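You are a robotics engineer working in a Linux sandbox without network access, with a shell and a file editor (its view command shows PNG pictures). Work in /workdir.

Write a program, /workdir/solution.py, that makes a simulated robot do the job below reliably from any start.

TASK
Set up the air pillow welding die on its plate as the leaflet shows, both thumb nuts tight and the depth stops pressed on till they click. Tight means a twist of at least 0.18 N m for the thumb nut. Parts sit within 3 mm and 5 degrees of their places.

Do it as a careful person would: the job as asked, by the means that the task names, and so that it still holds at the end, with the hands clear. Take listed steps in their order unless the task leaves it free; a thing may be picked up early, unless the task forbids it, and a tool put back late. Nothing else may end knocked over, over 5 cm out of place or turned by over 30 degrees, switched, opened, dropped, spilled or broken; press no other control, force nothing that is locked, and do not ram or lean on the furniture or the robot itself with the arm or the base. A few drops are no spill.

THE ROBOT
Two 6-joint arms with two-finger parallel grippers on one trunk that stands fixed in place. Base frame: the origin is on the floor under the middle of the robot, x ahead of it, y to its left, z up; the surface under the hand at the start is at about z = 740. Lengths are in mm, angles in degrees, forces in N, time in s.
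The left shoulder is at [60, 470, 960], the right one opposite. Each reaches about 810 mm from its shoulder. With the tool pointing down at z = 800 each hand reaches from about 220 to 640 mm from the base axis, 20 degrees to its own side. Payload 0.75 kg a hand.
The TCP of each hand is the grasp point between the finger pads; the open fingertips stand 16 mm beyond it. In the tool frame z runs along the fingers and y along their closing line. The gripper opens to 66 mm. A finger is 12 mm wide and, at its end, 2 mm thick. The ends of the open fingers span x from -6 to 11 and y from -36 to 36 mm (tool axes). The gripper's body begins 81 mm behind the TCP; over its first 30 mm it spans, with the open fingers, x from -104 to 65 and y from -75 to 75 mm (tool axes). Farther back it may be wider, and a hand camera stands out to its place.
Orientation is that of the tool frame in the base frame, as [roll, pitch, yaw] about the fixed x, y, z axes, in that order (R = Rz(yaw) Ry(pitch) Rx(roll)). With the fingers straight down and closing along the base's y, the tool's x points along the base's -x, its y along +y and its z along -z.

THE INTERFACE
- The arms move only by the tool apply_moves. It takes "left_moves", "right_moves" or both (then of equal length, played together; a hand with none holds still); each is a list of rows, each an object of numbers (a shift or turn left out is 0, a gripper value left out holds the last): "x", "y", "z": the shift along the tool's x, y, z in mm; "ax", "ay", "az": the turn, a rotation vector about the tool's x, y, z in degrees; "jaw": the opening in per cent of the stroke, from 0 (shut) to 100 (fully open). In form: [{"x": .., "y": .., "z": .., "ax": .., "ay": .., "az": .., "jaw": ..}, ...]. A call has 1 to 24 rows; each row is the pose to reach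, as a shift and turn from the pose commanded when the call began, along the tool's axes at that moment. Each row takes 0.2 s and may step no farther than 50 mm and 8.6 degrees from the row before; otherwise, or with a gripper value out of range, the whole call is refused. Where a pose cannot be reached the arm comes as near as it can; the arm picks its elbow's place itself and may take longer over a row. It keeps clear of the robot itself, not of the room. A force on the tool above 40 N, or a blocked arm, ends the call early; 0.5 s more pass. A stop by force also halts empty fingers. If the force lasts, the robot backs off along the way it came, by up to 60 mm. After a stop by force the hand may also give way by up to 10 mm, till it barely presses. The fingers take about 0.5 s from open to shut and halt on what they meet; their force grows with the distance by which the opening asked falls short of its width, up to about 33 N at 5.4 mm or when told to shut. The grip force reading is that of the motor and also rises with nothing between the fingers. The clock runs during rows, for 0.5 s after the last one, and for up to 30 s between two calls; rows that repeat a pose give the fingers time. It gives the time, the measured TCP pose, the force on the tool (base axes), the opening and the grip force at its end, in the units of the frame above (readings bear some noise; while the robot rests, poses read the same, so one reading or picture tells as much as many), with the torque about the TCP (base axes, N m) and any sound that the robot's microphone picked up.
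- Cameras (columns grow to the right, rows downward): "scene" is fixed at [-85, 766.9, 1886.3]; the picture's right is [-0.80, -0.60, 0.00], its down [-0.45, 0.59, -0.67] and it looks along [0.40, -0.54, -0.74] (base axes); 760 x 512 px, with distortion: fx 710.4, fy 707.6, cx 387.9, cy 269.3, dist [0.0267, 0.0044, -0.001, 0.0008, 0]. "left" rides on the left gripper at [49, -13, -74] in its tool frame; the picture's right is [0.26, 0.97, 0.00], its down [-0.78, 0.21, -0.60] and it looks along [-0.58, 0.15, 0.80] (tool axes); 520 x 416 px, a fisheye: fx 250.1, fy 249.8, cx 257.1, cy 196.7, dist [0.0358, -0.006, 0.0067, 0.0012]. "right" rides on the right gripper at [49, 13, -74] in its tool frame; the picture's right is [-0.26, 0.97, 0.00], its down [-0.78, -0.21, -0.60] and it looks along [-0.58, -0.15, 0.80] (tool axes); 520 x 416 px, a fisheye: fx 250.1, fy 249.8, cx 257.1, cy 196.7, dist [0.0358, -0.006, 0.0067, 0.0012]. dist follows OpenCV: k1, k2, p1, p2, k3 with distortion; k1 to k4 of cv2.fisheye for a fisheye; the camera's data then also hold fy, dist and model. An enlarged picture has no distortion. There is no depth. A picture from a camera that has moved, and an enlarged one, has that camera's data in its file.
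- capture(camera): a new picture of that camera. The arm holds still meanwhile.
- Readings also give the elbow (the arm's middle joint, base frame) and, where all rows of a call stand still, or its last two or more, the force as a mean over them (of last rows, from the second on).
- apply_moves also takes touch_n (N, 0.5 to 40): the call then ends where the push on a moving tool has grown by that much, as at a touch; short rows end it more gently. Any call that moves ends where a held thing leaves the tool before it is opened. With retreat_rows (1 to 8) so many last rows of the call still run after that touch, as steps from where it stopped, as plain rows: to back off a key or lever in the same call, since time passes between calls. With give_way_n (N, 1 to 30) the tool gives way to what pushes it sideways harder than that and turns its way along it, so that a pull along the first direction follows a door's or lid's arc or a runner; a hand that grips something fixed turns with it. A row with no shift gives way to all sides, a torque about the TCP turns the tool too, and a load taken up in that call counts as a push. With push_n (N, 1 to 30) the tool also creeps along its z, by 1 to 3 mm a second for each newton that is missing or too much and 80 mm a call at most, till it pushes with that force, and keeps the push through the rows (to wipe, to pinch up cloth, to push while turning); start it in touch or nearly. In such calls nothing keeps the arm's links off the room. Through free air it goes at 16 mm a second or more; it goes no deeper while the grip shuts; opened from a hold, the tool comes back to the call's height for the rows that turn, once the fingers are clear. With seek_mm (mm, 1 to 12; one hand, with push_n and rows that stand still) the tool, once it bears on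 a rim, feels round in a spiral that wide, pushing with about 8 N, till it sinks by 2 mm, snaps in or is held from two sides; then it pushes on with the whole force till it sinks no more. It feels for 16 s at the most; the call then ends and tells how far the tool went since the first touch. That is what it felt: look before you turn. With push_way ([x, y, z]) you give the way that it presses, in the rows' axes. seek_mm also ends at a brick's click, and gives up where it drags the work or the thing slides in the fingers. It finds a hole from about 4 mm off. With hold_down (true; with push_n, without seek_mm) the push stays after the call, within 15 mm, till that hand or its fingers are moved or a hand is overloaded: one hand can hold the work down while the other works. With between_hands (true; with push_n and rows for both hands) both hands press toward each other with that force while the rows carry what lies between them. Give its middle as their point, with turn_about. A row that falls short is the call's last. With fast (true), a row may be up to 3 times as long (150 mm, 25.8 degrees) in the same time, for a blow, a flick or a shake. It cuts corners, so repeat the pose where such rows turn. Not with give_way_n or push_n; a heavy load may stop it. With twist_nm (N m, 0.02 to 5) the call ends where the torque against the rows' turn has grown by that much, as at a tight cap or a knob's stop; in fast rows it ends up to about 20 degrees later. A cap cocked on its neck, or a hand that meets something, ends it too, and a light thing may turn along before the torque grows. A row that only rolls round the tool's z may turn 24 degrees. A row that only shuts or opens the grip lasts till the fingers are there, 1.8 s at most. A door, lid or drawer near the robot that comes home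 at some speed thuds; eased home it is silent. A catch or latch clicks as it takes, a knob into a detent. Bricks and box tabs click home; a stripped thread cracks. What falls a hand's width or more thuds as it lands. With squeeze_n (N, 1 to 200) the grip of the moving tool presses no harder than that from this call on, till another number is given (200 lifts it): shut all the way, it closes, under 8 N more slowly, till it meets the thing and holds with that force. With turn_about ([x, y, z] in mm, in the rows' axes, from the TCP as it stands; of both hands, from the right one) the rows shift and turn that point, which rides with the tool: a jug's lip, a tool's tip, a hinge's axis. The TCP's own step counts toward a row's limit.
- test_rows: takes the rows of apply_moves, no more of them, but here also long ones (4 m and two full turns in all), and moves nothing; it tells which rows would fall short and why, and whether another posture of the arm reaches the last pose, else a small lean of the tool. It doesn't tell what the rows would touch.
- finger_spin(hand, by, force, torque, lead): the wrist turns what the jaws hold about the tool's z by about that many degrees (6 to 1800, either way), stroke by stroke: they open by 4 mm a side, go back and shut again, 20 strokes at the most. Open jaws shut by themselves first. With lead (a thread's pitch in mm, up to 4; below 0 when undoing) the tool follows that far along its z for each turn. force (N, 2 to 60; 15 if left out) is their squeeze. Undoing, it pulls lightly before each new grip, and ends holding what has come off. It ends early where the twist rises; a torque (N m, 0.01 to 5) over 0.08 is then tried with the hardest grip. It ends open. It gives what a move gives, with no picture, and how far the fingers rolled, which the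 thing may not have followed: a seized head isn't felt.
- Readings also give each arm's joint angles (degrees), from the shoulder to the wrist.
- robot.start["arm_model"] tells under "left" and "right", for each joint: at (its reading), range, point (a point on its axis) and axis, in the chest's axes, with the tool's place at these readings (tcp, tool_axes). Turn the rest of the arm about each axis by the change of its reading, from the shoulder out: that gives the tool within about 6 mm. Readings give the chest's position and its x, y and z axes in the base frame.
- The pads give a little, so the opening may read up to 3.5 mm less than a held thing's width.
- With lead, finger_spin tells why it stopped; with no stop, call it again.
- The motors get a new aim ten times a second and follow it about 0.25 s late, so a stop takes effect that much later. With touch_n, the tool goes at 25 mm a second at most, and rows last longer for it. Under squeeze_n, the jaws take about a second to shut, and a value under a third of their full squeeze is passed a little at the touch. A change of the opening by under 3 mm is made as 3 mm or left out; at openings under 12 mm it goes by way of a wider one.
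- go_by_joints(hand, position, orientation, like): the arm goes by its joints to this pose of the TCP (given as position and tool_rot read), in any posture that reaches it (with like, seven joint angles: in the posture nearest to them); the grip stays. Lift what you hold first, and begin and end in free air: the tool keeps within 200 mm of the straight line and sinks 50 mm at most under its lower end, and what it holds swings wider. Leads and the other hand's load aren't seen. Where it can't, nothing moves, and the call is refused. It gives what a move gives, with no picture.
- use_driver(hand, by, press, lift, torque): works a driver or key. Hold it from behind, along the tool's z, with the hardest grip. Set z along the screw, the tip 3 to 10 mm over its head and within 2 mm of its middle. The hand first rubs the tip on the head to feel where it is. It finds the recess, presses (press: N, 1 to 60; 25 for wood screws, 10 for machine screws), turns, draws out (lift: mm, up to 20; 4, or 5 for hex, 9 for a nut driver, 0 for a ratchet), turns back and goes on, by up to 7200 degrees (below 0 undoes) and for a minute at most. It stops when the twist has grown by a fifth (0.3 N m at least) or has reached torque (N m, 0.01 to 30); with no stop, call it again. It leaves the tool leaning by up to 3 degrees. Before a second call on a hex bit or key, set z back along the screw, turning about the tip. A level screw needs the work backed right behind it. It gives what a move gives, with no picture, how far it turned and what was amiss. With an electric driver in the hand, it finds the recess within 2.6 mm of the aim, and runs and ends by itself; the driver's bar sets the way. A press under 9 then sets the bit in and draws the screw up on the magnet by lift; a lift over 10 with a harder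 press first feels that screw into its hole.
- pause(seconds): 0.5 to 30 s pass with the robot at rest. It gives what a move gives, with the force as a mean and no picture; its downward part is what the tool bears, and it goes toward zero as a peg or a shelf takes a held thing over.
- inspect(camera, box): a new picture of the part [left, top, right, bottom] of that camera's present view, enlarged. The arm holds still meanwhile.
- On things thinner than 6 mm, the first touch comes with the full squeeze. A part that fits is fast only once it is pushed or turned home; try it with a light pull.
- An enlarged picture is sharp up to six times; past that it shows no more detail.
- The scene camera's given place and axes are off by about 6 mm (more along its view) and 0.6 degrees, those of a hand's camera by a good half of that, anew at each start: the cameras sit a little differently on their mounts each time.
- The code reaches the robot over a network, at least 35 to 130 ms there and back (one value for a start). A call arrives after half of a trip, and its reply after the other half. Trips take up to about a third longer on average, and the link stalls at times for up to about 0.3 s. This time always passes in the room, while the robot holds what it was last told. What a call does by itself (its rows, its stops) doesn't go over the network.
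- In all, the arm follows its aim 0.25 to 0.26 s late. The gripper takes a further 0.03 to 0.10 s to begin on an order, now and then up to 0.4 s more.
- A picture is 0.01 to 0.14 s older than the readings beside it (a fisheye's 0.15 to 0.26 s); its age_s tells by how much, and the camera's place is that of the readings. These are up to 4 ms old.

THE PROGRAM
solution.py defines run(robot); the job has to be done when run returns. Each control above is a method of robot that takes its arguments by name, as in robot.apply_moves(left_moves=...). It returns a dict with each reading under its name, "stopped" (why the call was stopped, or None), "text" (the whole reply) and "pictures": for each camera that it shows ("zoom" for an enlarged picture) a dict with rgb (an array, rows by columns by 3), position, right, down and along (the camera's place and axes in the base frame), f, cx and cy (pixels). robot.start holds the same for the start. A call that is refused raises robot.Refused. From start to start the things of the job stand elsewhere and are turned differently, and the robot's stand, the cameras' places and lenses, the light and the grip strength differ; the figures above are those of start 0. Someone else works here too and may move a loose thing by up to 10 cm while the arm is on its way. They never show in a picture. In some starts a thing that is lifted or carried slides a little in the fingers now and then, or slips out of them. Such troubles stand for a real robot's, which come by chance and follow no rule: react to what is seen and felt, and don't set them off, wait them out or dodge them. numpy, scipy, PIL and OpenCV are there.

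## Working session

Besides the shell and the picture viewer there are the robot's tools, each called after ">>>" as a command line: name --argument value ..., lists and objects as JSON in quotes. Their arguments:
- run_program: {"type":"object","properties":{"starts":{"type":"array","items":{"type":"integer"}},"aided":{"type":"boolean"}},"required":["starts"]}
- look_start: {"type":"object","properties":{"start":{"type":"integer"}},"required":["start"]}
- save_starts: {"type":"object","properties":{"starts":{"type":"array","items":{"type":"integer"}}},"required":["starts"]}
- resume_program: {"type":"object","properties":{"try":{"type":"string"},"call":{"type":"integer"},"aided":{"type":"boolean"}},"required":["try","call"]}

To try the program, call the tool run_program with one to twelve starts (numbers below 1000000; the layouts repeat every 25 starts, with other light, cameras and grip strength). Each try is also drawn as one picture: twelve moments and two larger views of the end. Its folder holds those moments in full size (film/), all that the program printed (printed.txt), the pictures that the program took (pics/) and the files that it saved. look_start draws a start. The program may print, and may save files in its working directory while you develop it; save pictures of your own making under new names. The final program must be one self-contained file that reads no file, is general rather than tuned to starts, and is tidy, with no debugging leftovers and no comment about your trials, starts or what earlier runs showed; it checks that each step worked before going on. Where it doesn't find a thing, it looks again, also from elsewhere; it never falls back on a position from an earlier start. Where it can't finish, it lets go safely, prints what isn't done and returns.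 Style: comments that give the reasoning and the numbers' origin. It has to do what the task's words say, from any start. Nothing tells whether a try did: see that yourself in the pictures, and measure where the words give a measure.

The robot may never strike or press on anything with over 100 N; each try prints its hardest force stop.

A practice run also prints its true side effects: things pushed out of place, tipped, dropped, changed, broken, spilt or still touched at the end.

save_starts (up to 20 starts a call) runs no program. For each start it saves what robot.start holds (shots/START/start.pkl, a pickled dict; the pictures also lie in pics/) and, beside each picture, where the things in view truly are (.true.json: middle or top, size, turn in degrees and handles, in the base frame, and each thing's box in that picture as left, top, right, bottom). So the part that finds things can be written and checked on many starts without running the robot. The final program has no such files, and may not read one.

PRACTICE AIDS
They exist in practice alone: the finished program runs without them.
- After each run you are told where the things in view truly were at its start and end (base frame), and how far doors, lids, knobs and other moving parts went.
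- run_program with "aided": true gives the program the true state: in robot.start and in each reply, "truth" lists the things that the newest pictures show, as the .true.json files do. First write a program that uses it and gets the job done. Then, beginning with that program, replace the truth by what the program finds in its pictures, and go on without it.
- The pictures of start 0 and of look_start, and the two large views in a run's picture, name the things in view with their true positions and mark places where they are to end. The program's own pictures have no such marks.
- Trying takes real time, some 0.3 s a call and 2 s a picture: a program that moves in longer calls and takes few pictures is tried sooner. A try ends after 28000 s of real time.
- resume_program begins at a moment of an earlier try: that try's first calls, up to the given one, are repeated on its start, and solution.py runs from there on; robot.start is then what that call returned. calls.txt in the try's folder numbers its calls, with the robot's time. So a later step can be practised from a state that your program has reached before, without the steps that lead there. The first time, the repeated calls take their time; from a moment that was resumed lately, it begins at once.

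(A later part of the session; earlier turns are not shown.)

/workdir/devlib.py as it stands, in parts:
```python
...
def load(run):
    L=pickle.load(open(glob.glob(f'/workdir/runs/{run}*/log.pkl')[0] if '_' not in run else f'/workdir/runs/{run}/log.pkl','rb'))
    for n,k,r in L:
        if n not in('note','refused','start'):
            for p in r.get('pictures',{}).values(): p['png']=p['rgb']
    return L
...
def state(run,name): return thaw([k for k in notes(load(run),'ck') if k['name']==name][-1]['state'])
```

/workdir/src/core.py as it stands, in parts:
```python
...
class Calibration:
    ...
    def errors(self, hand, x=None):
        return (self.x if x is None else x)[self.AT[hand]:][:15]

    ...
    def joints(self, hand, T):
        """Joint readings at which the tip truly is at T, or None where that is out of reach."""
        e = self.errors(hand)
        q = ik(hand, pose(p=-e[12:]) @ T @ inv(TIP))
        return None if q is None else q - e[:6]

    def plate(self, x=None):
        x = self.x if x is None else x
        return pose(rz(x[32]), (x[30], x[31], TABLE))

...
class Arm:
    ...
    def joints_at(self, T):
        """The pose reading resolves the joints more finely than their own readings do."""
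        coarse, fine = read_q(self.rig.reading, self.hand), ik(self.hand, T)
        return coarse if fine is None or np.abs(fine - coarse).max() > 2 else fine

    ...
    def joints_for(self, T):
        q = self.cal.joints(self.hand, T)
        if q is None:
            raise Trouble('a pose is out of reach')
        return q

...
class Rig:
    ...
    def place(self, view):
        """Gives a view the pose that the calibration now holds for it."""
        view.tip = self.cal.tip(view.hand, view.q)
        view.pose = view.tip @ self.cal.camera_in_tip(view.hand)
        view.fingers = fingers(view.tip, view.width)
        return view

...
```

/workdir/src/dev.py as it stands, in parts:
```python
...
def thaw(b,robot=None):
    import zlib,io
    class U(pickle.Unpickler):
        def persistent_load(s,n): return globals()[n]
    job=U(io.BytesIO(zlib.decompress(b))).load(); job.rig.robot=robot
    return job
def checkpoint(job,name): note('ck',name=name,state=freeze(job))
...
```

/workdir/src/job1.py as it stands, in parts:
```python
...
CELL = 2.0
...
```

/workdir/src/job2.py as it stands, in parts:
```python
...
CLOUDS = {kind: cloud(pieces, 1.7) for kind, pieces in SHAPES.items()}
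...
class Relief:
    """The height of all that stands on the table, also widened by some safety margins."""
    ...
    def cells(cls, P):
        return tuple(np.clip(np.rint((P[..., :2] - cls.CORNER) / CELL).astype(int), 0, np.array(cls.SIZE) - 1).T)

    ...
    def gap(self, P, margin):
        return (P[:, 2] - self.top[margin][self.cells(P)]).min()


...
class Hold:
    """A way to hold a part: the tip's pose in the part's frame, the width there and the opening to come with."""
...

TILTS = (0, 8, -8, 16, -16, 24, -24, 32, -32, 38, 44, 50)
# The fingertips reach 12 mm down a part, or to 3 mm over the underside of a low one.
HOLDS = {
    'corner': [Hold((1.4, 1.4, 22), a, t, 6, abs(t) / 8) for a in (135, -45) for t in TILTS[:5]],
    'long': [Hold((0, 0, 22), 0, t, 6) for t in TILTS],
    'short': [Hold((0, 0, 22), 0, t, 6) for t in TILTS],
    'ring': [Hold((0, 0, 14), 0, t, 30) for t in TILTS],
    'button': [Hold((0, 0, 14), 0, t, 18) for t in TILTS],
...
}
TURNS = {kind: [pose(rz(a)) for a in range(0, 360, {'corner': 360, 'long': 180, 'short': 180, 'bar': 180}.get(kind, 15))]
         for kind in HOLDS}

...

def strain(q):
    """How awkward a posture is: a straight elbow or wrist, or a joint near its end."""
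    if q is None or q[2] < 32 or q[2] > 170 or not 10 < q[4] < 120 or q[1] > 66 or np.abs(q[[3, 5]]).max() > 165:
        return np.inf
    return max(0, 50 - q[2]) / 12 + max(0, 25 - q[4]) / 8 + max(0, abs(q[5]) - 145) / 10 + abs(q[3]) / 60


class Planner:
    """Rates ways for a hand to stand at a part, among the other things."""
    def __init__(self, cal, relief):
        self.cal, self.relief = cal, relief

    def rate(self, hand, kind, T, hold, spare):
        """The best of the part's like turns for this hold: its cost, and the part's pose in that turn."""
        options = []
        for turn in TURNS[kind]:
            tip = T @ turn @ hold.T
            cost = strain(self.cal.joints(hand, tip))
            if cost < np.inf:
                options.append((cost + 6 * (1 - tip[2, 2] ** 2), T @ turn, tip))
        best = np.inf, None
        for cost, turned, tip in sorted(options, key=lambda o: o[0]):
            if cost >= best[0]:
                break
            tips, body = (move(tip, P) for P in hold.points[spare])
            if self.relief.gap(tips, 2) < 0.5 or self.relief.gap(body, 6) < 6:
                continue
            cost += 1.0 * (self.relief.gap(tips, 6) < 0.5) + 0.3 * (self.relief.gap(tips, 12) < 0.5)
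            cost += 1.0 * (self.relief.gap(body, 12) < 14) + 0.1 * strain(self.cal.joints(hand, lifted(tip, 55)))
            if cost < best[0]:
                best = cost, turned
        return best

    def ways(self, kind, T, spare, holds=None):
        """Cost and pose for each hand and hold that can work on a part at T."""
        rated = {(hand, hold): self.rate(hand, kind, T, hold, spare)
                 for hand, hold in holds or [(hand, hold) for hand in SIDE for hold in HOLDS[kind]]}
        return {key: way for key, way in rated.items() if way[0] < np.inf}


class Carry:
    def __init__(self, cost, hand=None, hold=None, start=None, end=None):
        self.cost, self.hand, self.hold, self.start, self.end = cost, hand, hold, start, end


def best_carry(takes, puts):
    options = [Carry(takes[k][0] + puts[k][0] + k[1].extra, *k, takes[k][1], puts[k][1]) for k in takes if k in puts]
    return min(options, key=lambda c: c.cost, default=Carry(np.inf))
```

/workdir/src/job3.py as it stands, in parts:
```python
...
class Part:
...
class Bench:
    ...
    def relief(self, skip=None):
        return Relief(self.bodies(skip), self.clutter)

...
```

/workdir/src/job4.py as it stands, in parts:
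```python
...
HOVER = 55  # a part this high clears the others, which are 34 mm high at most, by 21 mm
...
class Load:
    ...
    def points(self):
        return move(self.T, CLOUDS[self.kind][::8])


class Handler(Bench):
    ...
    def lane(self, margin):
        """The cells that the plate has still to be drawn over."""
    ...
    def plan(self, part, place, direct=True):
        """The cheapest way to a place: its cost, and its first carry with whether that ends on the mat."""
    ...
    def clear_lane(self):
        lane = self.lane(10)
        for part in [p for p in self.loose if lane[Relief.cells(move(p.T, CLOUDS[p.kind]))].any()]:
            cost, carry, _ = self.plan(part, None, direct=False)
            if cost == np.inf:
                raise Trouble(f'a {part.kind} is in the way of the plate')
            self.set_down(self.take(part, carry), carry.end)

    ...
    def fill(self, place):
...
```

```bash
cd /workdir && cat src/job4.py; cat src/dev.py exp.py mk.sh res.py ln.py devlib.py t17.py t11.py
```

```text
# ---------------------------------------------------------------- handling
HOVER = 55  # a part this high clears the others, which are 34 mm high at most, by 21 mm
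WORK = pose(p=(360, 0, TABLE))  # the plate's place while it is built on: both hands can stand upright over it here
MASS = {'corner': 0.13, 'long': 0.5, 'short': 0.23, 'ring': 0.07, 'button': 0.04, 'bar': 0.08, 'nut': 0.01, 'stop': 0.01}
IN_HAND = [1.5, 0.6, 0.8, 0.8, 0.8, 3.0]


class Load:
    """A part in the fingers, with its pose in the tip frame."""
    def __init__(self, arm, kind, hold, T):
        self.arm, self.kind, self.hold, self.T, self.taken = arm, kind, hold, T, T
        corners = np.array([CLOUDS[kind].min(0), CLOUDS[kind].max(0)]) * [0.65, 0, 0]
        self.ends = corners if kind in ('long', 'short', 'bar') else np.zeros((1, 3))

    def shape(self):
        return [(SHAPES[self.kind], self.arm.tip @ self.T)]

    def tip_for(self, T):
        return T @ inv(self.T)

    def points(self):
        return move(self.T, CLOUDS[self.kind][::8])


class Handler(Bench):
    def spot(self, arm, part, T):
        """Measures a loose part from the hand above it; None if it is not there."""
        view = arm.look()
        fit = fit_pose([view], alone(part.kind), T, ON_TABLE, self.shapes(T[:3, 3], part), (16, 8, 4, 2))
        note('spot', kind=part.kind, T0=T, T=fit.T, share=fit.share, count=fit.count)  # dev
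        return fit.T if fit.share > 0.5 and fit.count > 20 else None

    def take(self, part, carry):
        arm, hold = self.arms[carry.hand], carry.hold
        self.travel(arm, lifted(carry.start @ hold.T, HOVER))
        arm.jaws(max(hold.width + 14, 40))
        T = self.spot(arm, part, carry.start)
        if T is None:
            raise Trouble(f'a {part.kind} is not where it was')
        part.T, tip = T, T @ hold.T
        arm.jaws(hold.width + 14)
        arm.go(lifted(tip, 24))
        arm.step(lifted(tip, 18))
        arm.settle(lifted(tip, 18), 2.0, 3.0)
        arm.step(tip)
        arm.settle(tip, 1.2, 1.2, tries=4)
        note('grasp', miss=arm.miss(tip), T=T, tip=arm.tip)  # dev
        held = inv(arm.tip) @ T
        held[1, 3] = inv(hold.T)[1, 3]  # the jaws centre the part between them
        arm.jaws(0)
        note('shut', width=arm.width, held=held, tip=arm.tip)  # dev
        self.loose.remove(part)
        load, arm.mass = Load(arm, part.kind, hold, held), MASS[part.kind]
        arm.go(lifted(tip, HOVER))
        self.rig.call('pause', seconds=0.5)
        self.see_load(load, self.close_look(load))
        return load

    def close_look(self, load):
        arm = load.arm
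        return [arm.look(), arm.look(move(arm.tip @ load.T, np.array([0, 0, 8])), 60)]

    def see_load(self, load, views):
        """Measures how the part lies in the fingers."""
        tip = views[0].tip
        fit = fit_pose(views, alone(load.kind), tip @ load.taken, IN_HAND, self.shapes(tip[:3, 3]), (10, 5, 3, 2), tip @ load.T)
        note('load', kind=load.kind, d=twist(inv(tip @ load.taken) @ fit.T), share=fit.share, count=fit.count, cov=fit.cov, width=load.arm.width)  # dev
        if fit.share > 0.4 and fit.count > 20:
            load.T = inv(tip) @ fit.T
            return True
        return False

    def lower(self, load, steps):
        """Takes a part through poses; False where it stays more than 2.5 mm above one of them."""
        arm = load.arm
        for T, gain in steps:
            for _ in range(2):
                arm.step(load.tip_for(T), gain)
                high = arm.miss(load.tip_for(T), move(load.T, load.ends))[1]
                note('lower', d=twist(inv(T) @ arm.tip @ load.T), high=high, force=self.rig.reading[arm.hand + '_wrist_force'])  # dev
                if high < 2.5:
                    break
            else:
                return False
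        return True

    def release(self, load):
        arm = load.arm
        arm.mass = 0.0
        arm.go(arm.tip)  # takes the strain off the joints, or the hand would spring aside as it opens
        arm.jaws(max(arm.width + 7, 13))
        tip = arm.tip
        arm.step(lifted(tip, 14))
        arm.go(lifted(tip, HOVER))

    def set_down(self, load, T):
        arm = load.arm
        self.travel(arm, lifted(load.tip_for(T), HOVER), load.points())
        arm.go(lifted(load.tip_for(T), 12))
        self.lower(load, [(lifted(T, 6), 0.8), (lifted(T, -0.5), 0.8)])
        part = Part(load.kind, arm.tip @ load.T)
        part.T[2, 3] = TABLE
        self.release(load)
        self.loose.append(part)
        return part

    def seat(self, load, place, end):
        arm, turn = load.arm, inv(self.cal.plate() @ place.T) @ end

        def steps():
            ways = [[(self.cal.plate() @ place.T @ T @ turn, gain) for T, gain in way_in(place.kind, side)] for side in (1, -1)]
            return min(ways, key=lambda way: max(strain(self.cal.joints(arm.hand, load.tip_for(T))) for T, _ in way))

        self.travel(arm, lifted(load.tip_for(end), HOVER), load.points())
        self.rig.call('pause', seconds=0.5)
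        self.see_plate([arm.look()], load.shape())
        for attempt in range(4):
            arm.go(lifted(load.tip_for(steps()[0][0]), 3))
            self.rig.call('pause', seconds=0.5)
            views = self.close_look(load)
            self.see_plate(views, load.shape())
            self.see_load(load, views)
            way = steps()
            tip = load.tip_for(way[0][0])
            arm.step(tip)
            arm.settle(tip, 1.0 if len(way) > 4 and place.kind != 'bar' else 0.5, 1.2, move(load.T, load.ends))
            note('lined', d=twist(inv(way[0][0]) @ arm.tip @ load.T))  # dev
            if self.lower(load, way[1:]):
                break
            self.cal.loosen_plate(1, 0.3)
        else:
            raise Trouble(f'a {place.kind} does not go in')
        self.release(load)
        arm.jaws(50)
        self.check_seat(arm, place, turn)

    def check_seat(self, arm, place, turn):
        views = [arm.look()]
        views.append(arm.look(move(self.cal.plate() @ place.T, np.array([0, 0, 12])), 70))
        place.seat = place.T @ turn
        self.see_plate(views)
        place.seat = None
        plate = self.cal.plate()
        fit = fit_pose(views, alone(place.kind), plate @ place.T @ turn, [2, 2, 2, 2, 2, 3], self.shapes(plate[:3, 3]), (8, 4, 2, 2))
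        error = twist(inv(plate @ place.T @ turn) @ fit.T)
        note('seat', kind=place.kind, error=error, share=fit.share, count=fit.count)  # dev
        place.seat = place.T @ turn

    def spots(self, kind, relief):
        """Poses on the bare mat with room for a part and the fingers, off the plate's way."""
        taken = (relief.top[24] > TABLE + 1) | ~self.free | self.lane(20)
        room = cv2.distanceTransform((~taken).astype(np.uint8), cv2.DIST_L2, 3) * CELL
        half = CLOUDS[kind][:, 0].max()
        spine = np.linspace([-half, 0, 0], [half, 0, 0], 9)
        for x in range(280, 640, 35):
            for y in range(-490, 491, 35):
                for yaw in range(0, 360 // len(TURNS[kind]), 45):
                    T = pose(rz(yaw), (x, y, TABLE))
                    if room[Relief.cells(move(T, spine))].min() > 20:
                        yield T

    def lane(self, margin):
        """The cells that the plate has still to be drawn over."""
        mask = np.zeros(Relief.SIZE, np.uint8)
        if np.linalg.norm(self.cal.plate()[:3, 3] - WORK[:3, 3]) > 25:
            corners = np.array([[i * (100 + margin), j * (172 + margin), 0] for i in (-1, 1) for j in (-1, 1)])
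            cells = np.array(Relief.cells(np.vstack([move(T, corners) for T in (self.cal.plate(), WORK)])))
            cv2.fillConvexPoly(mask, cv2.convexHull(cells[::-1].T.astype(np.int32)), 1)
        return mask > 0

    def plan(self, part, place, direct=True):
        """The cheapest way to a place: its cost, and its first carry with whether that ends on the mat."""
        relief = self.relief(part)
        planner = Planner(self.cal, relief)
        takes = planner.ways(part.kind, part.T, 14)
        holds = [(hand, hold) for hand in SIDE for hold in HOLDS[part.kind][:1 if part.kind == 'nut' else None]]
        puts = planner.ways(part.kind, self.cal.plate() @ place.T, 7, holds) if direct else {}
        carry = best_carry(takes, puts)
        best = carry.cost, carry, False
        if carry.cost > 3.5:
            takes, puts = ({k: ways[k] for k in sorted(ways, key=lambda k: ways[k][0] + k[1].extra)[:4]} for ways in (takes, puts))
            for T in self.spots(part.kind, relief) if takes else ():
                first = best_carry(takes, planner.ways(part.kind, T, 7, list(takes)))
                cost = first.cost + 2 + np.linalg.norm(T[:3, 3] - part.T[:3, 3]) / 1000
                if cost < best[0] and direct:
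                    cost += best_carry(planner.ways(part.kind, T, 14, list(puts)), puts).cost
                if cost < best[0]:
                    best = cost, first, True
        return best

    def clear_lane(self):
        lane = self.lane(10)
        for part in [p for p in self.loose if lane[Relief.cells(move(p.T, CLOUDS[p.kind]))].any()]:
            cost, carry, _ = self.plan(part, None, direct=False)
            if cost == np.inf:
                raise Trouble(f'a {part.kind} is in the way of the plate')
            self.set_down(self.take(part, carry), carry.end)

    def slide_plate(self, contacts, target):
        """Slides the plate with both hands, whose goals run 9 mm ahead of the one that lags.

        The arms give way by some 30 mm before the plate moves; small steps keep their height meanwhile.
        """
        start = self.cal.plate()
        way = twist(inv(start) @ target)
        length, done = np.linalg.norm(way[:3]), 0.0
        for _ in range(int(length / 4) + 15):
            for hand, arm in self.arms.items():
                arm.step(start @ untwist(way * min(done + 9, length + 4) / length) @ contacts[hand])
            poses = [inv(start) @ arm.tip @ inv(contacts[hand]) for hand, arm in self.arms.items()]
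            done = min(move(T, contacts[hand][:3, 3]) @ way[:3] - contacts[hand][:3, 3] @ way[:3] for T, hand in zip(poses, SIDE)) / length
            note('drag', done=done, l=(inv(start) @ self.arms['left'].tip)[:3, 3], r=(inv(start) @ self.arms['right'].tip)[:3, 3], w=[a.width for a in self.arms.values()], f=[self.rig.reading[h + '_wrist_force'][0] for h in SIDE])  # dev
            if done > length - 3:
                break
        for arm in self.arms.values():
            arm.go(arm.tip)
        self.cal.x[30:] = twist(start @ untwist(way * done / length))[[0, 1, 5]]
        self.cal.loosen_plate(10, 4)

    def reach_plate(self, contacts, opening):
        plate = self.cal.plate()
        for hand, arm in self.arms.items():
            self.follow(arm, lifted(plate @ contacts[hand], HOVER))
            arm.jaws(opening)
            self.see_plate([arm.look()])
            tip = self.cal.plate() @ contacts[hand]
            arm.go(lifted(tip, 14))
            arm.settle(lifted(tip, 10), 1.2, 2)
            arm.step(tip)
            arm.settle(tip, 2, 1, tries=3)

    def leave_plate(self):
        for hand, arm in self.arms.items():
            arm.go(lifted(arm.tip, HOVER))
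            arm.jaws(66)
            self.see_plate([arm.look()])

    def draw_plate(self):
        """Pinches the plate's near rim and draws the plate to where the hands can work on it."""
        contacts = {hand: stand(hand, -92, 115, 12, 90) for hand in SIDE}
        self.reach_plate(contacts, 28)
        for arm in self.arms.values():
            arm.jaws(0)
        self.slide_plate(contacts, WORK)
        for arm in self.arms.values():
            arm.jaws(28)
        self.leave_plate()
        for hand, arm in self.arms.items():
            for look in ((380, 130, 860, -60), (330, 100, 860, -150), (280, 60, 880, 0)):
                self.travel(arm, stand(hand, *look))
                self.see_plate([arm.look()])

    def fill(self, place):
        parts = [p for p in self.loose if p.kind == place.kind]
        (cost, carry, relay), part = min(((self.plan(p, place), p) for p in parts), key=lambda c: c[0][0])
        if cost == np.inf:
            raise Trouble(f'no {place.kind} can be brought to its place')
        note('plan', kind=place.kind, cost=cost, hand=carry.hand, tilt=carry.hold.tilt, relay=relay)  # dev
        load = self.take(part, carry)
        if relay:
            self.set_down(load, carry.end)
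        else:
            self.seat(load, place, carry.end)

LOG=[]; SPY=[]
class Spy:
    def __init__(s,robot,n=0): s.robot=robot; s.start=robot.start; s.Refused=robot.Refused; s.n=n; LOG.append(('start',{},robot.start)); SPY.append(s)
    def __getattr__(s,n):
        def f(**k):
            try: r=getattr(s.robot,n)(**k)
            except s.Refused as e: LOG.append(('refused',k,str(e))); raise
            s.n+=1; q=dict(r); q['n']=s.n
            if 'pictures' in q: q['pictures']={c:{a:(cv2.imencode('.png',b)[1] if a=='rgb' else b) for a,b in p.items()} for c,p in q['pictures'].items()}
            LOG.append((n,k,q)); return r
        return f
def note(tag,**k): k['call']=SPY[0].n if SPY else 0; LOG.append(('note',tag,k))
def freeze(job):
    import zlib
    rig=job.rig; keep=rig.robot,rig.reading,[a.lens for a in rig.arms.values()]
    rig.robot=None; rig.reading={k:v for k,v in rig.reading.items() if k not in('pictures','truth')}
    for a in rig.arms.values():
        if a.lens is not None: a.lens=dict(a.lens,rgb=np.zeros_like(a.lens['rgb']))
    import io
    class Pk(pickle.Pickler):
        def persistent_id(s,o): return o.__name__ if isinstance(o,type) and o.__module__==Spy.__module__ and globals().get(o.__name__) is o else None
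    f=io.BytesIO(); Pk(f).dump(job)
    b=zlib.compress(f.getvalue()); rig.robot,rig.reading=keep[:2]
    for a,l in zip(rig.arms.values(),keep[2]): a.lens=l
    return b
def thaw(b,robot=None):
    import zlib,io
    class U(pickle.Unpickler):
        def persistent_load(s,n): return globals()[n]
    job=U(io.BytesIO(zlib.decompress(b))).load(); job.rig.robot=robot
    return job
def checkpoint(job,name): note('ck',name=name,state=freeze(job))
def run(robot):
    import traceback
    try: exp(Spy(robot,RESUME_CALL))
    except Exception: print(traceback.format_exc()[-900:])
    finally: pickle.dump(LOG,open('log.pkl','wb'))
RESUME_CALL=0; STATE=None

def exp(robot):
    b=thaw(STATE,robot); b.places=leaflet(); b.cal.x[[14,29]]+=2
    for i,pl in enumerate(b.places[:14]):
        while pl.seat is None: b.fill(pl)
        checkpoint(b,f'p{i}')
cd /workdir; cat src/kin.py src/vis.py src/core.py $(ls src/job*.py 2>/dev/null) src/dev.py ${1:-exp.py} > solution.py; python -c "import solution"
"""usage: res.py run ckname [exp.py]  -> builds solution.py with embedded state; prints the call to resume at"""
import sys,pickle,glob,base64,os
run,name=sys.argv[1:3]; d=glob.glob(f'/workdir/runs/{run}*')[0]
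L=pickle.load(open(d+'/log.pkl','rb')); ck=[r for n,k,r in L if n=='note' and k=='ck' and r['name']==name][-1]
src=open(sys.argv[3] if len(sys.argv)>3 else '/workdir/exp.py').read()
open('/workdir/_r.py','w').write(f"\nimport base64\nRESUME_CALL={ck['call']}; STATE=base64.b64decode({base64.b64encode(ck['state'])!r})\n"+src)
os.system('sh /workdir/mk.sh _r.py'); print(os.path.basename(d),ck['call'],len(ck['state']))
exec(open('devlib.py').read())
import sys
L=load(sys.argv[1]); tags=sys.argv[2].split(',') if len(sys.argv)>2 and sys.argv[2]!='-' else None
lo,hi=(int(sys.argv[3]),int(sys.argv[4])) if len(sys.argv)>4 else (0,1e9)
def fmt(v):
    if isinstance(v,np.ndarray) and v.shape==(4,4): return str(twist(v).round(1)).replace('  ',' ').replace('  ',' ')
    if isinstance(v,np.ndarray) and v.shape==(6,6): return str(np.sqrt(np.diag(v)).round(2))
    if isinstance(v,np.ndarray) and v.shape==(33,): return str(v[30:].round(1))
    if isinstance(v,bytes): return ''
    if isinstance(v,(float,np.floating)): return '%.2f'%v
    if isinstance(v,(tuple,list)): return '('+' '.join(fmt(x) for x in v)+')'
    if isinstance(v,np.ndarray): return str(v.round(1)).replace('  ',' ').replace('  ',' ')
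    return str(v)
for n,k,r in L:
    if n=='note' and lo<=r['call']<=hi and (k in tags if tags else k!='blob'): print(r['call'],k,' '.join(f'{a}={fmt(b)}' for a,b in r.items() if a!='call'))
    if n=='refused': print('REFUSED',r[:200])
    if n not in('note','refused','start') and r.get('stopped') and lo<=r['n']<=hi: print(r['n'],n,'STOPPED',r['stopped'])
import sys,json,glob,time
for _f in ['kin','vis','core']+sorted(f.split('/')[-1][:-3] for f in glob.glob('/workdir/src/job*.py'))+['dev']: exec(compile(open(f'/workdir/src/{_f}.py').read(),_f,'exec'))
np.set_printoptions(suppress=True,linewidth=200,precision=2)
def loadpic(p):
    c=json.load(open(p[:-4]+'.json')); c['rgb']=cv2.imread(p)[:,:,::-1]; return c
def draw(view,P,sc=1,col=(0,0,255),im=None):
    if im is None: im=cv2.resize(np.clip(view.rgb[:,:,::-1],0,255).astype(np.uint8),None,fx=sc,fy=sc,interpolation=cv2.INTER_CUBIC)
    for u in (view.project(P)+.5)*sc-.5: cv2.circle(im,(int(round(u[0]*8)),int(round(u[1]*8))),6,col,-1,cv2.LINE_AA,3)
    return im
def grid(ims,n,out='/workdir/pics/a.png'):
    h=max(i.shape[0] for i in ims); w=max(i.shape[1] for i in ims)
    ims=[np.pad(i,((0,h-i.shape[0]),(0,w-i.shape[1]),(0,0))) for i in ims]
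    while len(ims)%n: ims.append(np.zeros_like(ims[0]))
    cv2.imwrite(out,np.vstack([np.hstack(ims[i:i+n]) for i in range(0,len(ims),n)]))
def pics(L,tag=None,hand=None):
    out=[];t=None
    for i,(n,k,r,c) in enumerate(L):
        if n=='mark': t=k; continue
        if 'left_position' in r: last=r
        if n in('capture','inspect') and (tag is None or t==tag) and (hand is None or k['camera']==hand):
            out.append((k['camera'],list(r['pictures'].values())[0],last,i))
    return out
def fingers_at(T,width):
    return [(FINGERS[s],T@pose(p=(3.6,s*width/2,16))) for s in (-1,1)]
def show(fit,k=0,sc=2):
    view,Q,uv,n=fit.seen[k]
    im=cv2.resize(np.clip(view.rgb[:,:,::-1],0,255).astype(np.uint8),None,fx=sc,fy=sc,interpolation=cv2.INTER_CUBIC)
    at=view.project(move(fit.T,Q)); r=((at-uv)*n).sum(1)
    for a,u,e in zip(at,uv,r):
        cv2.circle(im,tuple(np.round(((a+.5)*sc-.5)*8).astype(int)),8,(0,255,255) if abs(e)<0.7 else (0,0,255),-1,cv2.LINE_AA,3)
    return im
def load(run):
    L=pickle.load(open(glob.glob(f'/workdir/runs/{run}*/log.pkl')[0] if '_' not in run else f'/workdir/runs/{run}/log.pkl','rb'))
    for n,k,r in L:
        if n not in('note','refused','start'):
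            for p in r.get('pictures',{}).values(): p['png']=p['rgb']
    return L
def pic(r):
    p=dict(list(r['pictures'].values())[0]); p['rgb']=cv2.imdecode(p['png'],1); return p
def notes(L,tag): return [r for n,k,r in L if n=='note' and k==tag]
def replay_views(L,x=None):
    """all hand views with final calibration"""
    class R: start=L[0][2]
    rig=Rig(R); V=[]; rig.cal.x=x; mats={}
    for i,(n,k,r) in enumerate(L):
        if n in('note','refused'): continue
        if 'left_position' in r: rig.reading=r
        if n in('capture','inspect') and k['camera'] in SIDE:
            h=k['camera']; p=pic(r)
            if n=='capture':
                m=table_colour(p['rgb']); mats[h]=mats[h] if m is None else m
            v=View(p,mat=mats[h]); v.hand=h; v.width=rig.arms[h].width; v.q=rig.arms[h].joints_at(v.given@inv(rig.cal.mount[h])); v.i=i; v.n=r['n']; v.truth=r.get('truth')
            V.append(rig.place(v))
    return rig,V
def views_of(L,job):
    """all hand views of a log, under the calibration of a (thawed) job"""
    rig=job.rig; V=[]; mats={h:a.mat for h,a in rig.arms.items()}; last=None
    for i,(n,k,r) in enumerate(L):
        if n=='note': last=(k,r)
        if n in('note','refused'): continue
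        if 'left_position' in r: rig.reading=r
        if n in('capture','inspect') and k['camera'] in SIDE:
            h=k['camera']; p=pic(r)
            if n=='capture':
                m=table_colour(p['rgb']); mats[h]=mats[h] if m is None else m
            v=View(p,mat=mats[h]); v.hand=h; v.width=rig.arms[h].width; v.q=rig.arms[h].joints_at(v.given@inv(rig.cal.mount[h])); v.n=r['n']; v.truth=r.get('truth'); v.note=last
            V.append(rig.place(v))
    return V
def state(run,name): return thaw([k for k in notes(load(run),'ck') if k['name']==name][-1]['state'])
exec(open('devlib.py').read())
b=state(sys.argv[1],sys.argv[2]); L=load(sys.argv[1]); V=views_of(L,b); ims=[]
want=list(map(int,sys.argv[3].split(',')))
for v in V:
    if v.n in want:
        P=outline(v,[(SHAPES['plate'],b.cal.plate())],v.fingers,spacing=8)[0]
        im=draw(v,P,1,(255,255,0)) if len(P) else draw(v,np.zeros((1,3)))
        cv2.putText(im,str(v.n),(5,20),0,.6,(0,255,255),2); ims.append(im)
grid(ims,3)
exec(open('devlib.py').read()); t=time.time(); exec(open('src/job1.py').read()); exec(open('src/job2.py').read()); print(time.time()-t)
K={'corner rule':'corner','long rule':'long','short rule':'short','clamp bar':'bar','valve ring':'ring','quilting button':'button','thumb nut':'nut','depth stop':'stop'}
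for s in range(20):
    st=pickle.load(open(f'shots/{s}/start.pkl','rb')); cal=Calibration(st); PT=pose(p=(360,0,740))
    th={}
    for f in glob.glob(f'shots/{s}/pics/*.true.json'):
        for x in json.load(open(f))['things']:
            if x['name'] in K: th[tuple(x['centre'])]=(K[x['name']],pose(rz(x['yaw']+90*(x['name']=='clamp bar')),x['centre'][:2]+[740]))
    parts=list(th.values()); placed=[]; line=''; t=time.time()
    for pl in leaflet():
        best=(Carry(np.inf),None); takeable=False
        for i,(k,T) in enumerate(parts):
            if k!=pl.kind: continue
            P=Planner(cal,Relief([p for j,p in enumerate(parts) if j!=i]+placed+[('plate',PT)]))
            takes=P.ways(k,T,14); takeable|=bool(takes)
            if not takes: line+=' !NOTAKE(%s %s)'%(k,T[:2,3])
            c=best_carry(takes,P.ways(k,PT@pl.T,7,[(h,x) for h in SIDE for x in HOLDS[k][:1 if k=='nut' else 99]]))
            if c.cost<best[0].cost or best[1] is None: best=(c,i)
        c,i=best
        if i is not None: parts.pop(i); line+=' %s:%s'%(pl.kind[:2],'-' if c.hand is None else '%s%d/%.1f'%(c.hand[0],c.hold.tilt,c.cost))
        placed.append((pl.kind,PT@pl.T))
    print(s,line,'%.0fs'%(time.time()-t))
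```

View /workdir/start0/pics/000_scene.png

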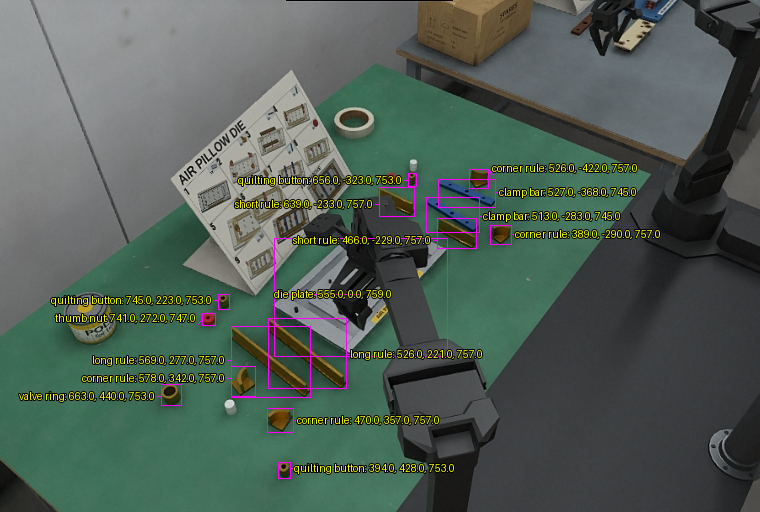

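```bash
cd /workdir && cp -r src src_bak_ctx3 && cat > src/kin.py <<'EOF'
import pickle  # dev
import time

import cv2
import numpy as np
from scipy.linalg import block_diag
from scipy.spatial import ConvexHull
from scipy.spatial.transform import Rotation as Rot
from scipy.special import expit

# ---------------------------------------------------------------- poses and the arms' geometry
# Lengths are in mm and angles in degrees; a pose is a 4 x 4 matrix. The links are those of the robot's arm model.
TABLE = 740.0
SIDE = {'left': 1, 'right': -1}
SHOULDER = {hand: np.array([60.0, 470 * side, 960]) for hand, side in SIDE.items()}
UPPER, FORE, HAND = np.array([59.55, 300.0]), 300.0, 199.7


def rotm(v):
    return cv2.Rodrigues(np.radians(np.asarray(v, float)))[0]


def rotvec(R):
    return np.degrees(Rot.from_matrix(R).as_rotvec())


def rx(a):
    return rotm([a, 0, 0])


def ry(a):
    return rotm([0, a, 0])


def rz(a):
    return rotm([0, 0, a])


def pose(R=np.eye(3), p=(0, 0, 0)):
    T = np.eye(4)
    T[:3, :3], T[:3, 3] = R, p
    return T


def inv(T):
    return pose(T[:3, :3].T, -T[:3, :3].T @ T[:3, 3])


def move(T, P):
    return P @ T[:3, :3].T + T[:3, 3]


def lifted(T, height):
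    return pose(p=(0, 0, height)) @ T


def twist(T):
    return np.r_[T[:3, 3], rotvec(T[:3, :3])]


def untwist(x):
    return pose(rotm(x[3:]), x[:3])


def unit(v):
    return v / np.linalg.norm(v, axis=-1, keepdims=True)


def wrap(a):
    return (a + 180) % 360 - 180


def tool(azimuth, tilt):
    """Fingers down, with their tips leaning by `tilt` towards `azimuth`; they close across that direction."""
    return rz(azimuth) @ ry(180 - tilt)


TIP = pose(p=(3.6, 0, 16))  # the middle of the fingertips in the tool frame


def fk(hand, q):
    """The tool's pose at the joint angles q: waist, shoulder, elbow, forearm roll, wrist pitch, wrist roll."""
    s = SIDE[hand]
    R = rz(-s * q[0]) @ ry(q[1])
    p = SHOULDER[hand] + R @ [UPPER[0], 0, UPPER[1]]
    R = R @ ry(q[2] - 90)
    p = p + R[:, 0] * FORE
    R = R @ rx(-s * q[3]) @ ry(q[4]) @ rx(-s * q[5]) @ ry(90)
    return pose(R, p + R[:, 2] * HAND)


def ik(hand, T):
    """The joint angles, elbow up, for one tool pose or a stack of them; NaN where out of reach."""
    s, upper, kink = SIDE[hand], np.hypot(*UPPER), np.arctan2(*UPPER)
    w = T[..., :3, 3] - T[..., :3, 2] * HAND - SHOULDER[hand]
    far = np.linalg.norm(w, axis=-1)
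    d = np.where(far < upper + FORE, far, np.nan)
    waist, rise = np.arctan2(w[..., 1], w[..., 0]), np.arcsin(w[..., 2] / far)
    shoulder = np.pi / 2 - kink - rise - np.arccos((d * d + upper ** 2 - FORE ** 2) / (2 * upper * d))
    elbow = kink + np.arccos((d * d - upper ** 2 - FORE ** 2) / (2 * upper * FORE))
    # The forearm's axes, and the tool's axes in them, give the wrist's three angles.
    dip = shoulder + elbow - np.pi / 2
    along = np.stack([np.cos(waist) * np.cos(dip), np.sin(waist) * np.cos(dip), -np.sin(dip)], -1)
    across = np.stack([-np.sin(waist), np.cos(waist), 0 * waist], -1)
    M = np.stack([along, across, np.cross(along, across)], -2) @ T[..., :3, :3]
    wrist = (-s * np.arctan2(M[..., 1, 2], -M[..., 2, 2]), np.arccos(np.clip(M[..., 0, 2], -1, 1)),
             -s * np.arctan2(M[..., 0, 1], -M[..., 0, 0]))
    return np.degrees(np.stack([-s * waist, shoulder, elbow, *wrist], -1))


def read_pose(reading, hand):
    turn = Rot.from_euler('xyz', reading[hand + '_tool_rot'], degrees=True)
    return pose(turn.as_matrix(), reading[hand + '_position'])


def read_q(reading, hand):
    """The third of the seven angles in a reading belongs to a joint that these arms don't have."""
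    return np.delete(reading[hand + '_joint angles'], 2)


def reach(hand, T):
    return np.linalg.norm(T[:3, 3] - T[:3, 2] * HAND - SHOULDER[hand])
EOF
python - <<'EOF'
import numpy as np
old={}; exec(open('/workdir/src_bak_ctx3/kin.py').read(),old); new={}; exec(open('/workdir/src/kin.py').read(),new)
rng=np.random.default_rng(0); e=0; Ts=[]
for h in ('left','right'):
  for i in range(500):
    q=rng.uniform([-90,-30,20,-150,5,-170],[90,60,160,150,120,170]); T=old['fk'](h,q)
    e=max(e,np.abs(new['fk'](h,q)-T).max(),np.abs(new['ik'](h,T)-old['ik'](h,T)).max()); Ts.append(T)
print(e)
import time; t=time.time(); r=new['ik']('left',np.array(Ts*100)); print(time.time()-t, r.shape)
t=time.time(); [new['ik']('left',T) for T in Ts]; print(time.time()-t)
t=time.time(); [new['fk']('left',q) for T in Ts]; print(time.time()-t)
t=time.time(); [old['fk']('left',q) for T in Ts]; print(time.time()-t)
EOF
cat > t22.py <<'EOF'
exec(open('devlib.py').read())
b=state('019_start1','p5')
im=np.dstack([b.free*200,(b.clutter>741)*200,(b.relief().top[2]>741)*200]).astype(np.uint8)
im=cv2.resize(im[::-1,::-1],None,fx=1.5,fy=1.5)
for x in range(100,1001,100): cv2.putText(im,str(x),(0,int((1000-x)*.75)),0,.4,(255,255,255),1)
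cv2.imwrite('pics/a.png',im)
EOF
```

```text
2.1671553440683056e-12
0.11343216896057129 (100000, 6)
0.10958456993103027
0.11432385444641113
0.06632518768310547
```

```bash
cd /workdir && python - <<'EOF'
import re
def sub(f,a,b):
    s=open(f).read(); assert s.count(a)==1,(f,a,s.count(a)); open(f,'w').write(s.replace(a,b))
sub('src/vis.py','''from scipy.linalg import block_diag
from scipy.spatial import ConvexHull
from scipy.special import expit
''','\n')
sub('src/vis.py','''def move(T, P):
    return P @ T[:3, :3].T + T[:3, 3]


''','')
sub('src/vis.py','''def unit(v):
    return v / np.linalg.norm(v, axis=-1, keepdims=True)


''','')
sub('src/vis.py','''def twist(T):
    return np.r_[T[:3, 3], rotvec(T[:3, :3])]


def untwist(x):
    return pose(rotm(x[3:]), x[:3])


''','')
sub('src/job2.py','''def lifted(T, height):
    return pose(p=(0, 0, height)) @ T


''','')
sub('src/core.py','''        """Joint readings at which the tip truly is at T, or None where that is out of reach."""
        e = self.errors(hand)
        q = ik(hand, pose(p=-e[12:]) @ T @ inv(TIP))
        return None if q is None else q - e[:6]
''','''        """Joint readings at which the tip truly is at T."""
        e = self.errors(hand)
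        return ik(hand, pose(p=-e[12:]) @ T @ inv(TIP)) - e[:6]
''')
sub('src/core.py','return coarse if fine is None or np.abs(fine - coarse).max() > 2 else fine','return fine if np.abs(fine - coarse).max() < 2 else coarse')
sub('src/core.py','        if q is None:\n','        if np.isnan(q).any():\n')
s=open('src/job2.py').read(); i=s.index('def strain(q):'); j=s.index('class Carry:')
s=s[:i]+'''def strain(q):
    """How awkward postures are: a straight elbow or wrist, or a joint near its end."""
    _, shoulder, elbow, roll, pitch, spin = np.moveaxis(q, -1, 0)
    over = lambda x: np.maximum(x, 0)
    fine = (shoulder < 66) & (elbow > 32) & (elbow < 170) & (pitch > 10) & (pitch < 120) & (abs(roll) < 165) & (abs(spin) < 165)
    return np.where(fine, over(50 - elbow) / 12 + over(25 - pitch) / 8 + over(abs(spin) - 145) / 10 + abs(roll) / 60, np.inf)


class Planner:
    """Rates ways for a hand to stand at a part, among the other things."""
    def __init__(self, cal, relief, kind):
        self.cal, self.relief, self.turns = cal, relief, TURNS[kind]

    def effort(self, hand, hold, T):
        """What a hold costs, obstacles aside, in each like turn of a part at T (or at each of a stack of poses)."""
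        tips = T[..., None, :, :] @ (self.turns @ hold.T)
        return strain(self.cal.joints(hand, tips)) + 6 * (1 - tips[..., 2, 2] ** 2) + hold.extra

    def rate(self, hand, hold, T, spare):
        """The best of the part's like turns for this hold: its cost, and the part's pose in that turn."""
        best, efforts = (np.inf, None), self.effort(hand, hold, T)
        for i in np.argsort(efforts):
            if efforts[i] >= best[0]:
                break
            tip = T @ self.turns[i] @ hold.T
            tips, body = (move(tip, P) for P in hold.points[spare])
            if self.relief.gap(tips, 2) < 0.5 or self.relief.gap(body, 6) < 6:
                continue
            cost = efforts[i] + 1.0 * (self.relief.gap(tips, 6) < 0.5) + 0.3 * (self.relief.gap(tips, 12) < 0.5)
            cost += 1.0 * (self.relief.gap(body, 12) < 14) + 0.1 * strain(self.cal.joints(hand, lifted(tip, HOVER)))
            if cost < best[0]:
                best = cost, T @ self.turns[i]
        return best

    def ways(self, grips, T, spare):
        """Cost and pose for each of the grips (hand, hold) that can work on a part at T."""
        rated = {grip: self.rate(*grip, T, spare) for grip in grips}
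        return {grip: way for grip, way in rated.items() if way[0] < np.inf}

    def least(self, ways, spots):
        """For each spot, a lower bound of the cost of a carry between there and one of the ways."""
        return np.min([cost + self.effort(*grip, spots).min(-1) for grip, (cost, _) in ways.items()], axis=0)


'''+s[j:]
s=s.replace("takes[k][0] + puts[k][0] + k[1].extra, *k","takes[k][0] + puts[k][0], *k")
s=s.replace("Hold((1.4, 1.4, 22), a, t, 6, abs(t) / 8)","Hold((1.4, 1.4, 22), a, t, 6, abs(t) / 16)")
s=s.replace("""TURNS = {kind: [pose(rz(a)) for a in range(0, 360, {'corner': 360, 'long': 180, 'short': 180, 'bar': 180}.get(kind, 15))]
         for kind in HOLDS}""","""LIKE_AFTER = {'corner': 360, 'long': 180, 'short': 180, 'bar': 180}  # the other parts are round
TURNS = {kind: np.array([pose(rz(a)) for a in range(0, 360, LIKE_AFTER.get(kind, 10))]) for kind in HOLDS}""")
s=s.replace("TILTS = (0, 8,","HOVER = 55  # a part this high clears the others, which are 34 mm high at most, by 21 mm\nTILTS = (0, 8,")
open('src/job2.py','w').write(s)
s=open('src/job4.py').read()
s=s.replace("HOVER = 55  # a part this high clears the others, which are 34 mm high at most, by 21 mm\n","")
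i=s.index('    def spots(self'); j=s.index('    def lane(self')
s=s[:i]+'''    def spots(self, kind, relief):
        """Poses on the bare mat with room for a part and the fingers, off the plate's way."""
        taken = (relief.top[24] > TABLE + 1) | ~self.free | self.lane(20)
        room = cv2.distanceTransform((~taken).astype(np.uint8), cv2.DIST_L2, 3) * CELL
        half = CLOUDS[kind][:, 0].max()
        spine = np.linspace([-half, 0, 0], [half, 0, 0], 9)
        grid = [pose(rz(yaw), (x, y, TABLE)) for x in range(280, 680, 20) for y in range(-480, 481, 20)
                for yaw in range(0, LIKE_AFTER.get(kind, 1), 45)]
        return np.array([T for T in grid if room[Relief.cells(move(T, spine))].min() > 20]).reshape(-1, 4, 4)

'''+s[j:]
i=s.index('    def plan(self'); j=s.index('    def clear_lane(self')
s=s[:i]+'''    def plan(self, part, place):
        """The cheapest way to a place, or with no place just aside: its cost, its first carry, and if that ends on the mat."""
        relief = self.relief(part)
        planner = Planner(self.cal, relief, part.kind)
        grips = [(hand, hold) for hand in SIDE for hold in HOLDS[part.kind]]
        takes = planner.ways(grips, part.T, 14)
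        # The wrist can only spin a nut that it holds upright.
        puts = place and planner.ways([g for g in grips if part.kind != 'nut' or g[1].tilt == 0], self.cal.plate() @ place.T, 7)
        carry = best_carry(takes, puts or {})
        best = carry.cost, carry, False
        if carry.cost > 3.5 and takes and puts != {}:
            spots = self.spots(part.kind, relief)
            detour = 2 + np.linalg.norm(spots[:, :3, 3] - part.T[:3, 3], axis=1) / 1000
            bounds = detour + planner.least(takes, spots) + (planner.least(puts, spots) if place else 0)
            for i in np.argsort(bounds)[:40]:
                if bounds[i] >= best[0]:
                    break
                first = best_carry(takes, planner.ways(takes, spots[i], 7))
                cost = detour[i] + first.cost + (best_carry(planner.ways(puts, spots[i], 14), puts).cost if place else 0)
                if cost < best[0]:
                    best = cost, first, True
        return best

'''+s[j:]
s=s.replace("self.plan(part, None, direct=False)","self.plan(part, None)")
open('src/job4.py','w').write(s)
EOF
python t22.py
cat > t11.py <<'EOF'
exec(open('devlib.py').read())
K={'corner rule':'corner','long rule':'long','short rule':'short','clamp bar':'bar','valve ring':'ring','quilting button':'button','thumb nut':'nut','depth stop':'stop'}
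b0=state('019_start1','p5')
for s in map(int,sys.argv[1:]) if len(sys.argv)>1 else range(20):
    class R: start=pickle.load(open(f'shots/{s}/start.pkl','rb'))
    b=Handler(R); b.cal.x[30:]=360,0,0; th={}
    for f in glob.glob(f'shots/{s}/pics/*.true.json'):
        for x in json.load(open(f))['things']:
            if x['name'] in K: th[tuple(x['centre'])]=Part(K[x['name']],pose(rz(x['yaw']+90*(x['name']=='clamp bar')),x['centre'][:2]+[740]))
    b.loose=list(th.values()); b.clutter=b0.clutter; G=Relief.grid(); b.free=(b.clutter<741)&(G[...,0]>270)&(G[...,0]<760)&(abs(G[...,1])<500)
    line=''; t=time.time()
    for pl in b.places:
        for rep in range(3):
            parts=[p for p in b.loose if p.kind==pl.kind]
            if not parts: break
            (cost,c,relay),part=min(((b.plan(p,pl),p) for p in parts),key=lambda c:c[0][0])
            if cost==np.inf: line+=' !!%s%s'%(pl.kind,twist(part.T)[[0,1,5]].round()); b.loose.remove(part); break
            line+=' %s:%s%d/%.1f'%(pl.kind[:2],c.hand[0],c.hold.tilt,cost)
            if relay: part.T=c.end; line+='>(%d,%d)'%tuple(c.end[:2,3])
            else: b.loose.remove(part); break
        pl.seat=pl.T
    print(s,line,'%.0fs'%(time.time()-t),flush=True)
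EOF
timeout 550 python t11.py 0 1 2 3 4 5 6 7 8 9 10 11
```

```text
0  co:l0/0.0 co:l0/0.0 co:r0/0.0 co:r0/0.0 lo:l-8/0.7 lo:l0/0.0 sh:r32/12.1>(520,0) sh:l-32/4.8 sh:r0/0.0 ri:l-8/0.6 bu:l0/0.0 bu:r16/1.0 !!button[745. 223. -77.] ba:r-8/2.8 ba:r0/0.3 nu:l44/9.9>(500,320) nu:l0/0.3 6s
1  co:l0/0.0 co:l0/0.0 co:r0/0.0 co:r0/0.0 lo:l-8/0.7 lo:l0/0.0 sh:r32/12.1>(520,0) sh:l-32/4.8 sh:r0/0.0 ri:l0/0.0 bu:l0/0.0 bu:r8/0.3 bu:l44/8.8 ba:r-8/2.8 ba:r0/0.3 nu:l16/3.8>(620,380) nu:l0/0.3 7s
2  co:l0/0.0 co:l0/0.0 co:r0/0.0 co:r0/0.0 lo:l-8/0.7 lo:l0/0.0 sh:r-32/11.8>(520,0) sh:l-32/4.8 !!short[ 729. -171.  -12.] ri:l0/0.0 bu:l0/0.0 bu:r8/0.3 bu:l32/4.4 ba:r-8/2.8 ba:r8/0.7 nu:l24/4.5>(620,380) nu:l0/0.3 6s
3  co:l0/0.0 co:l0/0.0 co:r0/0.0 co:r0/0.0 lo:l-8/0.6 lo:l0/0.0 sh:r32/12.2>(520,0) sh:l-32/4.8 sh:r0/0.0 ri:l0/0.0 bu:l0/0.0 bu:r16/1.0 !!button[745. 258. -77.] ba:r-8/2.8 ba:r0/0.3 nu:l38/7.6>(520,380) nu:l0/0.3 6s
4  co:l0/0.0 co:l0/0.0 co:r0/0.0 !!corner[ 464. -430.  -77.] lo:l-8/0.7 lo:l0/0.0 sh:l-32/5.4 !!short[ 724. -210.   -7.] ri:l0/0.0 bu:l0/0.0 bu:r16/1.5 bu:l44/8.9 ba:r-8/2.8 ba:r0/0.3 nu:l38/7.6>(500,300) nu:l0/0.3 6s
5  co:l0/0.0 co:l0/0.0 co:r0/0.0 co:r0/0.0 lo:l-8/0.7 lo:l0/0.0 sh:r-32/12.6>(520,0) sh:l-32/4.8 sh:r0/0.0 ri:l0/0.0 bu:l0/0.0 bu:r16/1.2 bu:l44/8.8 ba:r-8/2.8 ba:r0/0.3 nu:l32/6.9>(540,400) nu:l0/0.3 6s
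6  co:l0/0.0 co:l0/0.0 co:r0/0.0 co:r0/0.0 lo:l-8/0.7 lo:l0/0.0 sh:r32/12.1>(520,0) sh:l-32/4.8 sh:r0/0.0 ri:l0/0.0 bu:r0/0.0 bu:l-8/0.3 bu:l16/1.2 ba:r-8/2.8 ba:r0/0.3 nu:l38/7.6>(500,300) nu:l0/0.3 6s
7  co:l0/0.0 co:l0/0.0 co:r0/0.0 co:r0/0.6 lo:l-8/0.7 lo:l0/0.0 sh:r-32/11.9>(520,0) sh:l-32/4.8 sh:r8/0.9 ri:l0/0.0 bu:l0/0.0 bu:r16/1.0 bu:l16/1.7 ba:r-8/2.8 ba:r0/0.3 nu:l38/7.6>(500,300) nu:l0/0.3 5s
8  co:l0/0.0 co:l0/0.0 co:r0/0.0 co:r0/2.0>(600,-440) co:r0/0.0 lo:l-8/0.7 lo:l0/0.0 sh:r32/11.7>(520,0) sh:l-32/4.8 sh:r0/0.0 ri:l0/0.0 bu:l0/0.0 bu:r8/0.3 bu:l38/7.3 ba:r-8/2.8 ba:r0/0.3 nu:l32/6.8>(520,320) nu:l0/0.3 7s
9  co:l0/0.0 co:l0/0.0 co:r0/0.0 co:r0/0.0 lo:l-8/0.6 lo:l0/0.0 sh:r-32/11.7>(520,0) sh:l-32/4.8 sh:r24/2.4 ri:l0/0.0 bu:r0/0.0 bu:l8/0.3 bu:l32/4.5 ba:r-8/2.8 ba:r0/0.3 nu:l0/1.2 7s
10  co:l0/0.0 co:l0/0.0 co:r0/0.0 co:r0/0.0 lo:l-8/0.6 lo:l0/0.0 sh:r32/12.4>(520,0) sh:l-32/4.8 sh:r0/0.0 ri:l0/0.0 bu:l0/0.0 bu:l44/10.0 !!button[ 758. -252.  -96.] ba:r-8/3.1 ba:r0/0.3 nu:l32/6.3>(520,320) nu:l0/0.3 7s
11  co:l0/0.0 co:l0/0.0 co:r0/0.0 co:r0/0.0 lo:l-8/0.7 lo:l0/0.0 sh:r32/11.8>(520,0) sh:l-32/4.8 sh:r0/0.0 ri:l0/0.0 bu:l0/0.0 bu:r8/0.3 !!button[ 748.  224. -109.] ba:r-8/2.8 ba:r0/0.3 nu:l50/12.1>(500,360) nu:l0/0.3 6s
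```

View /workdir/pics/a.png

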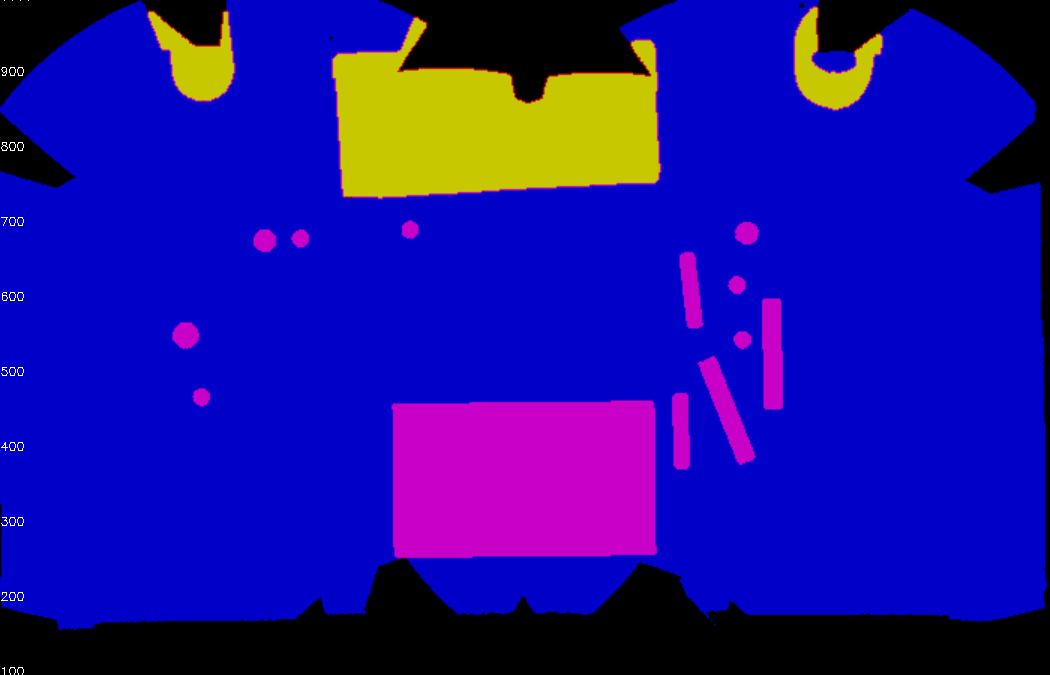

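```bash
cd /workdir && cat > exp.py <<'EOF'

def exp(robot):
    b=thaw(STATE,robot)
    for a in b.arms.values(): a.mass=0
    for i,pl in enumerate(b.places[:14]):
        if pl.seat is not None: continue
        while pl.seat is None: b.fill(pl)
        checkpoint(b,f'p{i}')
EOF
python res.py 019 p5
```

```text
019_start1 541 31031
```

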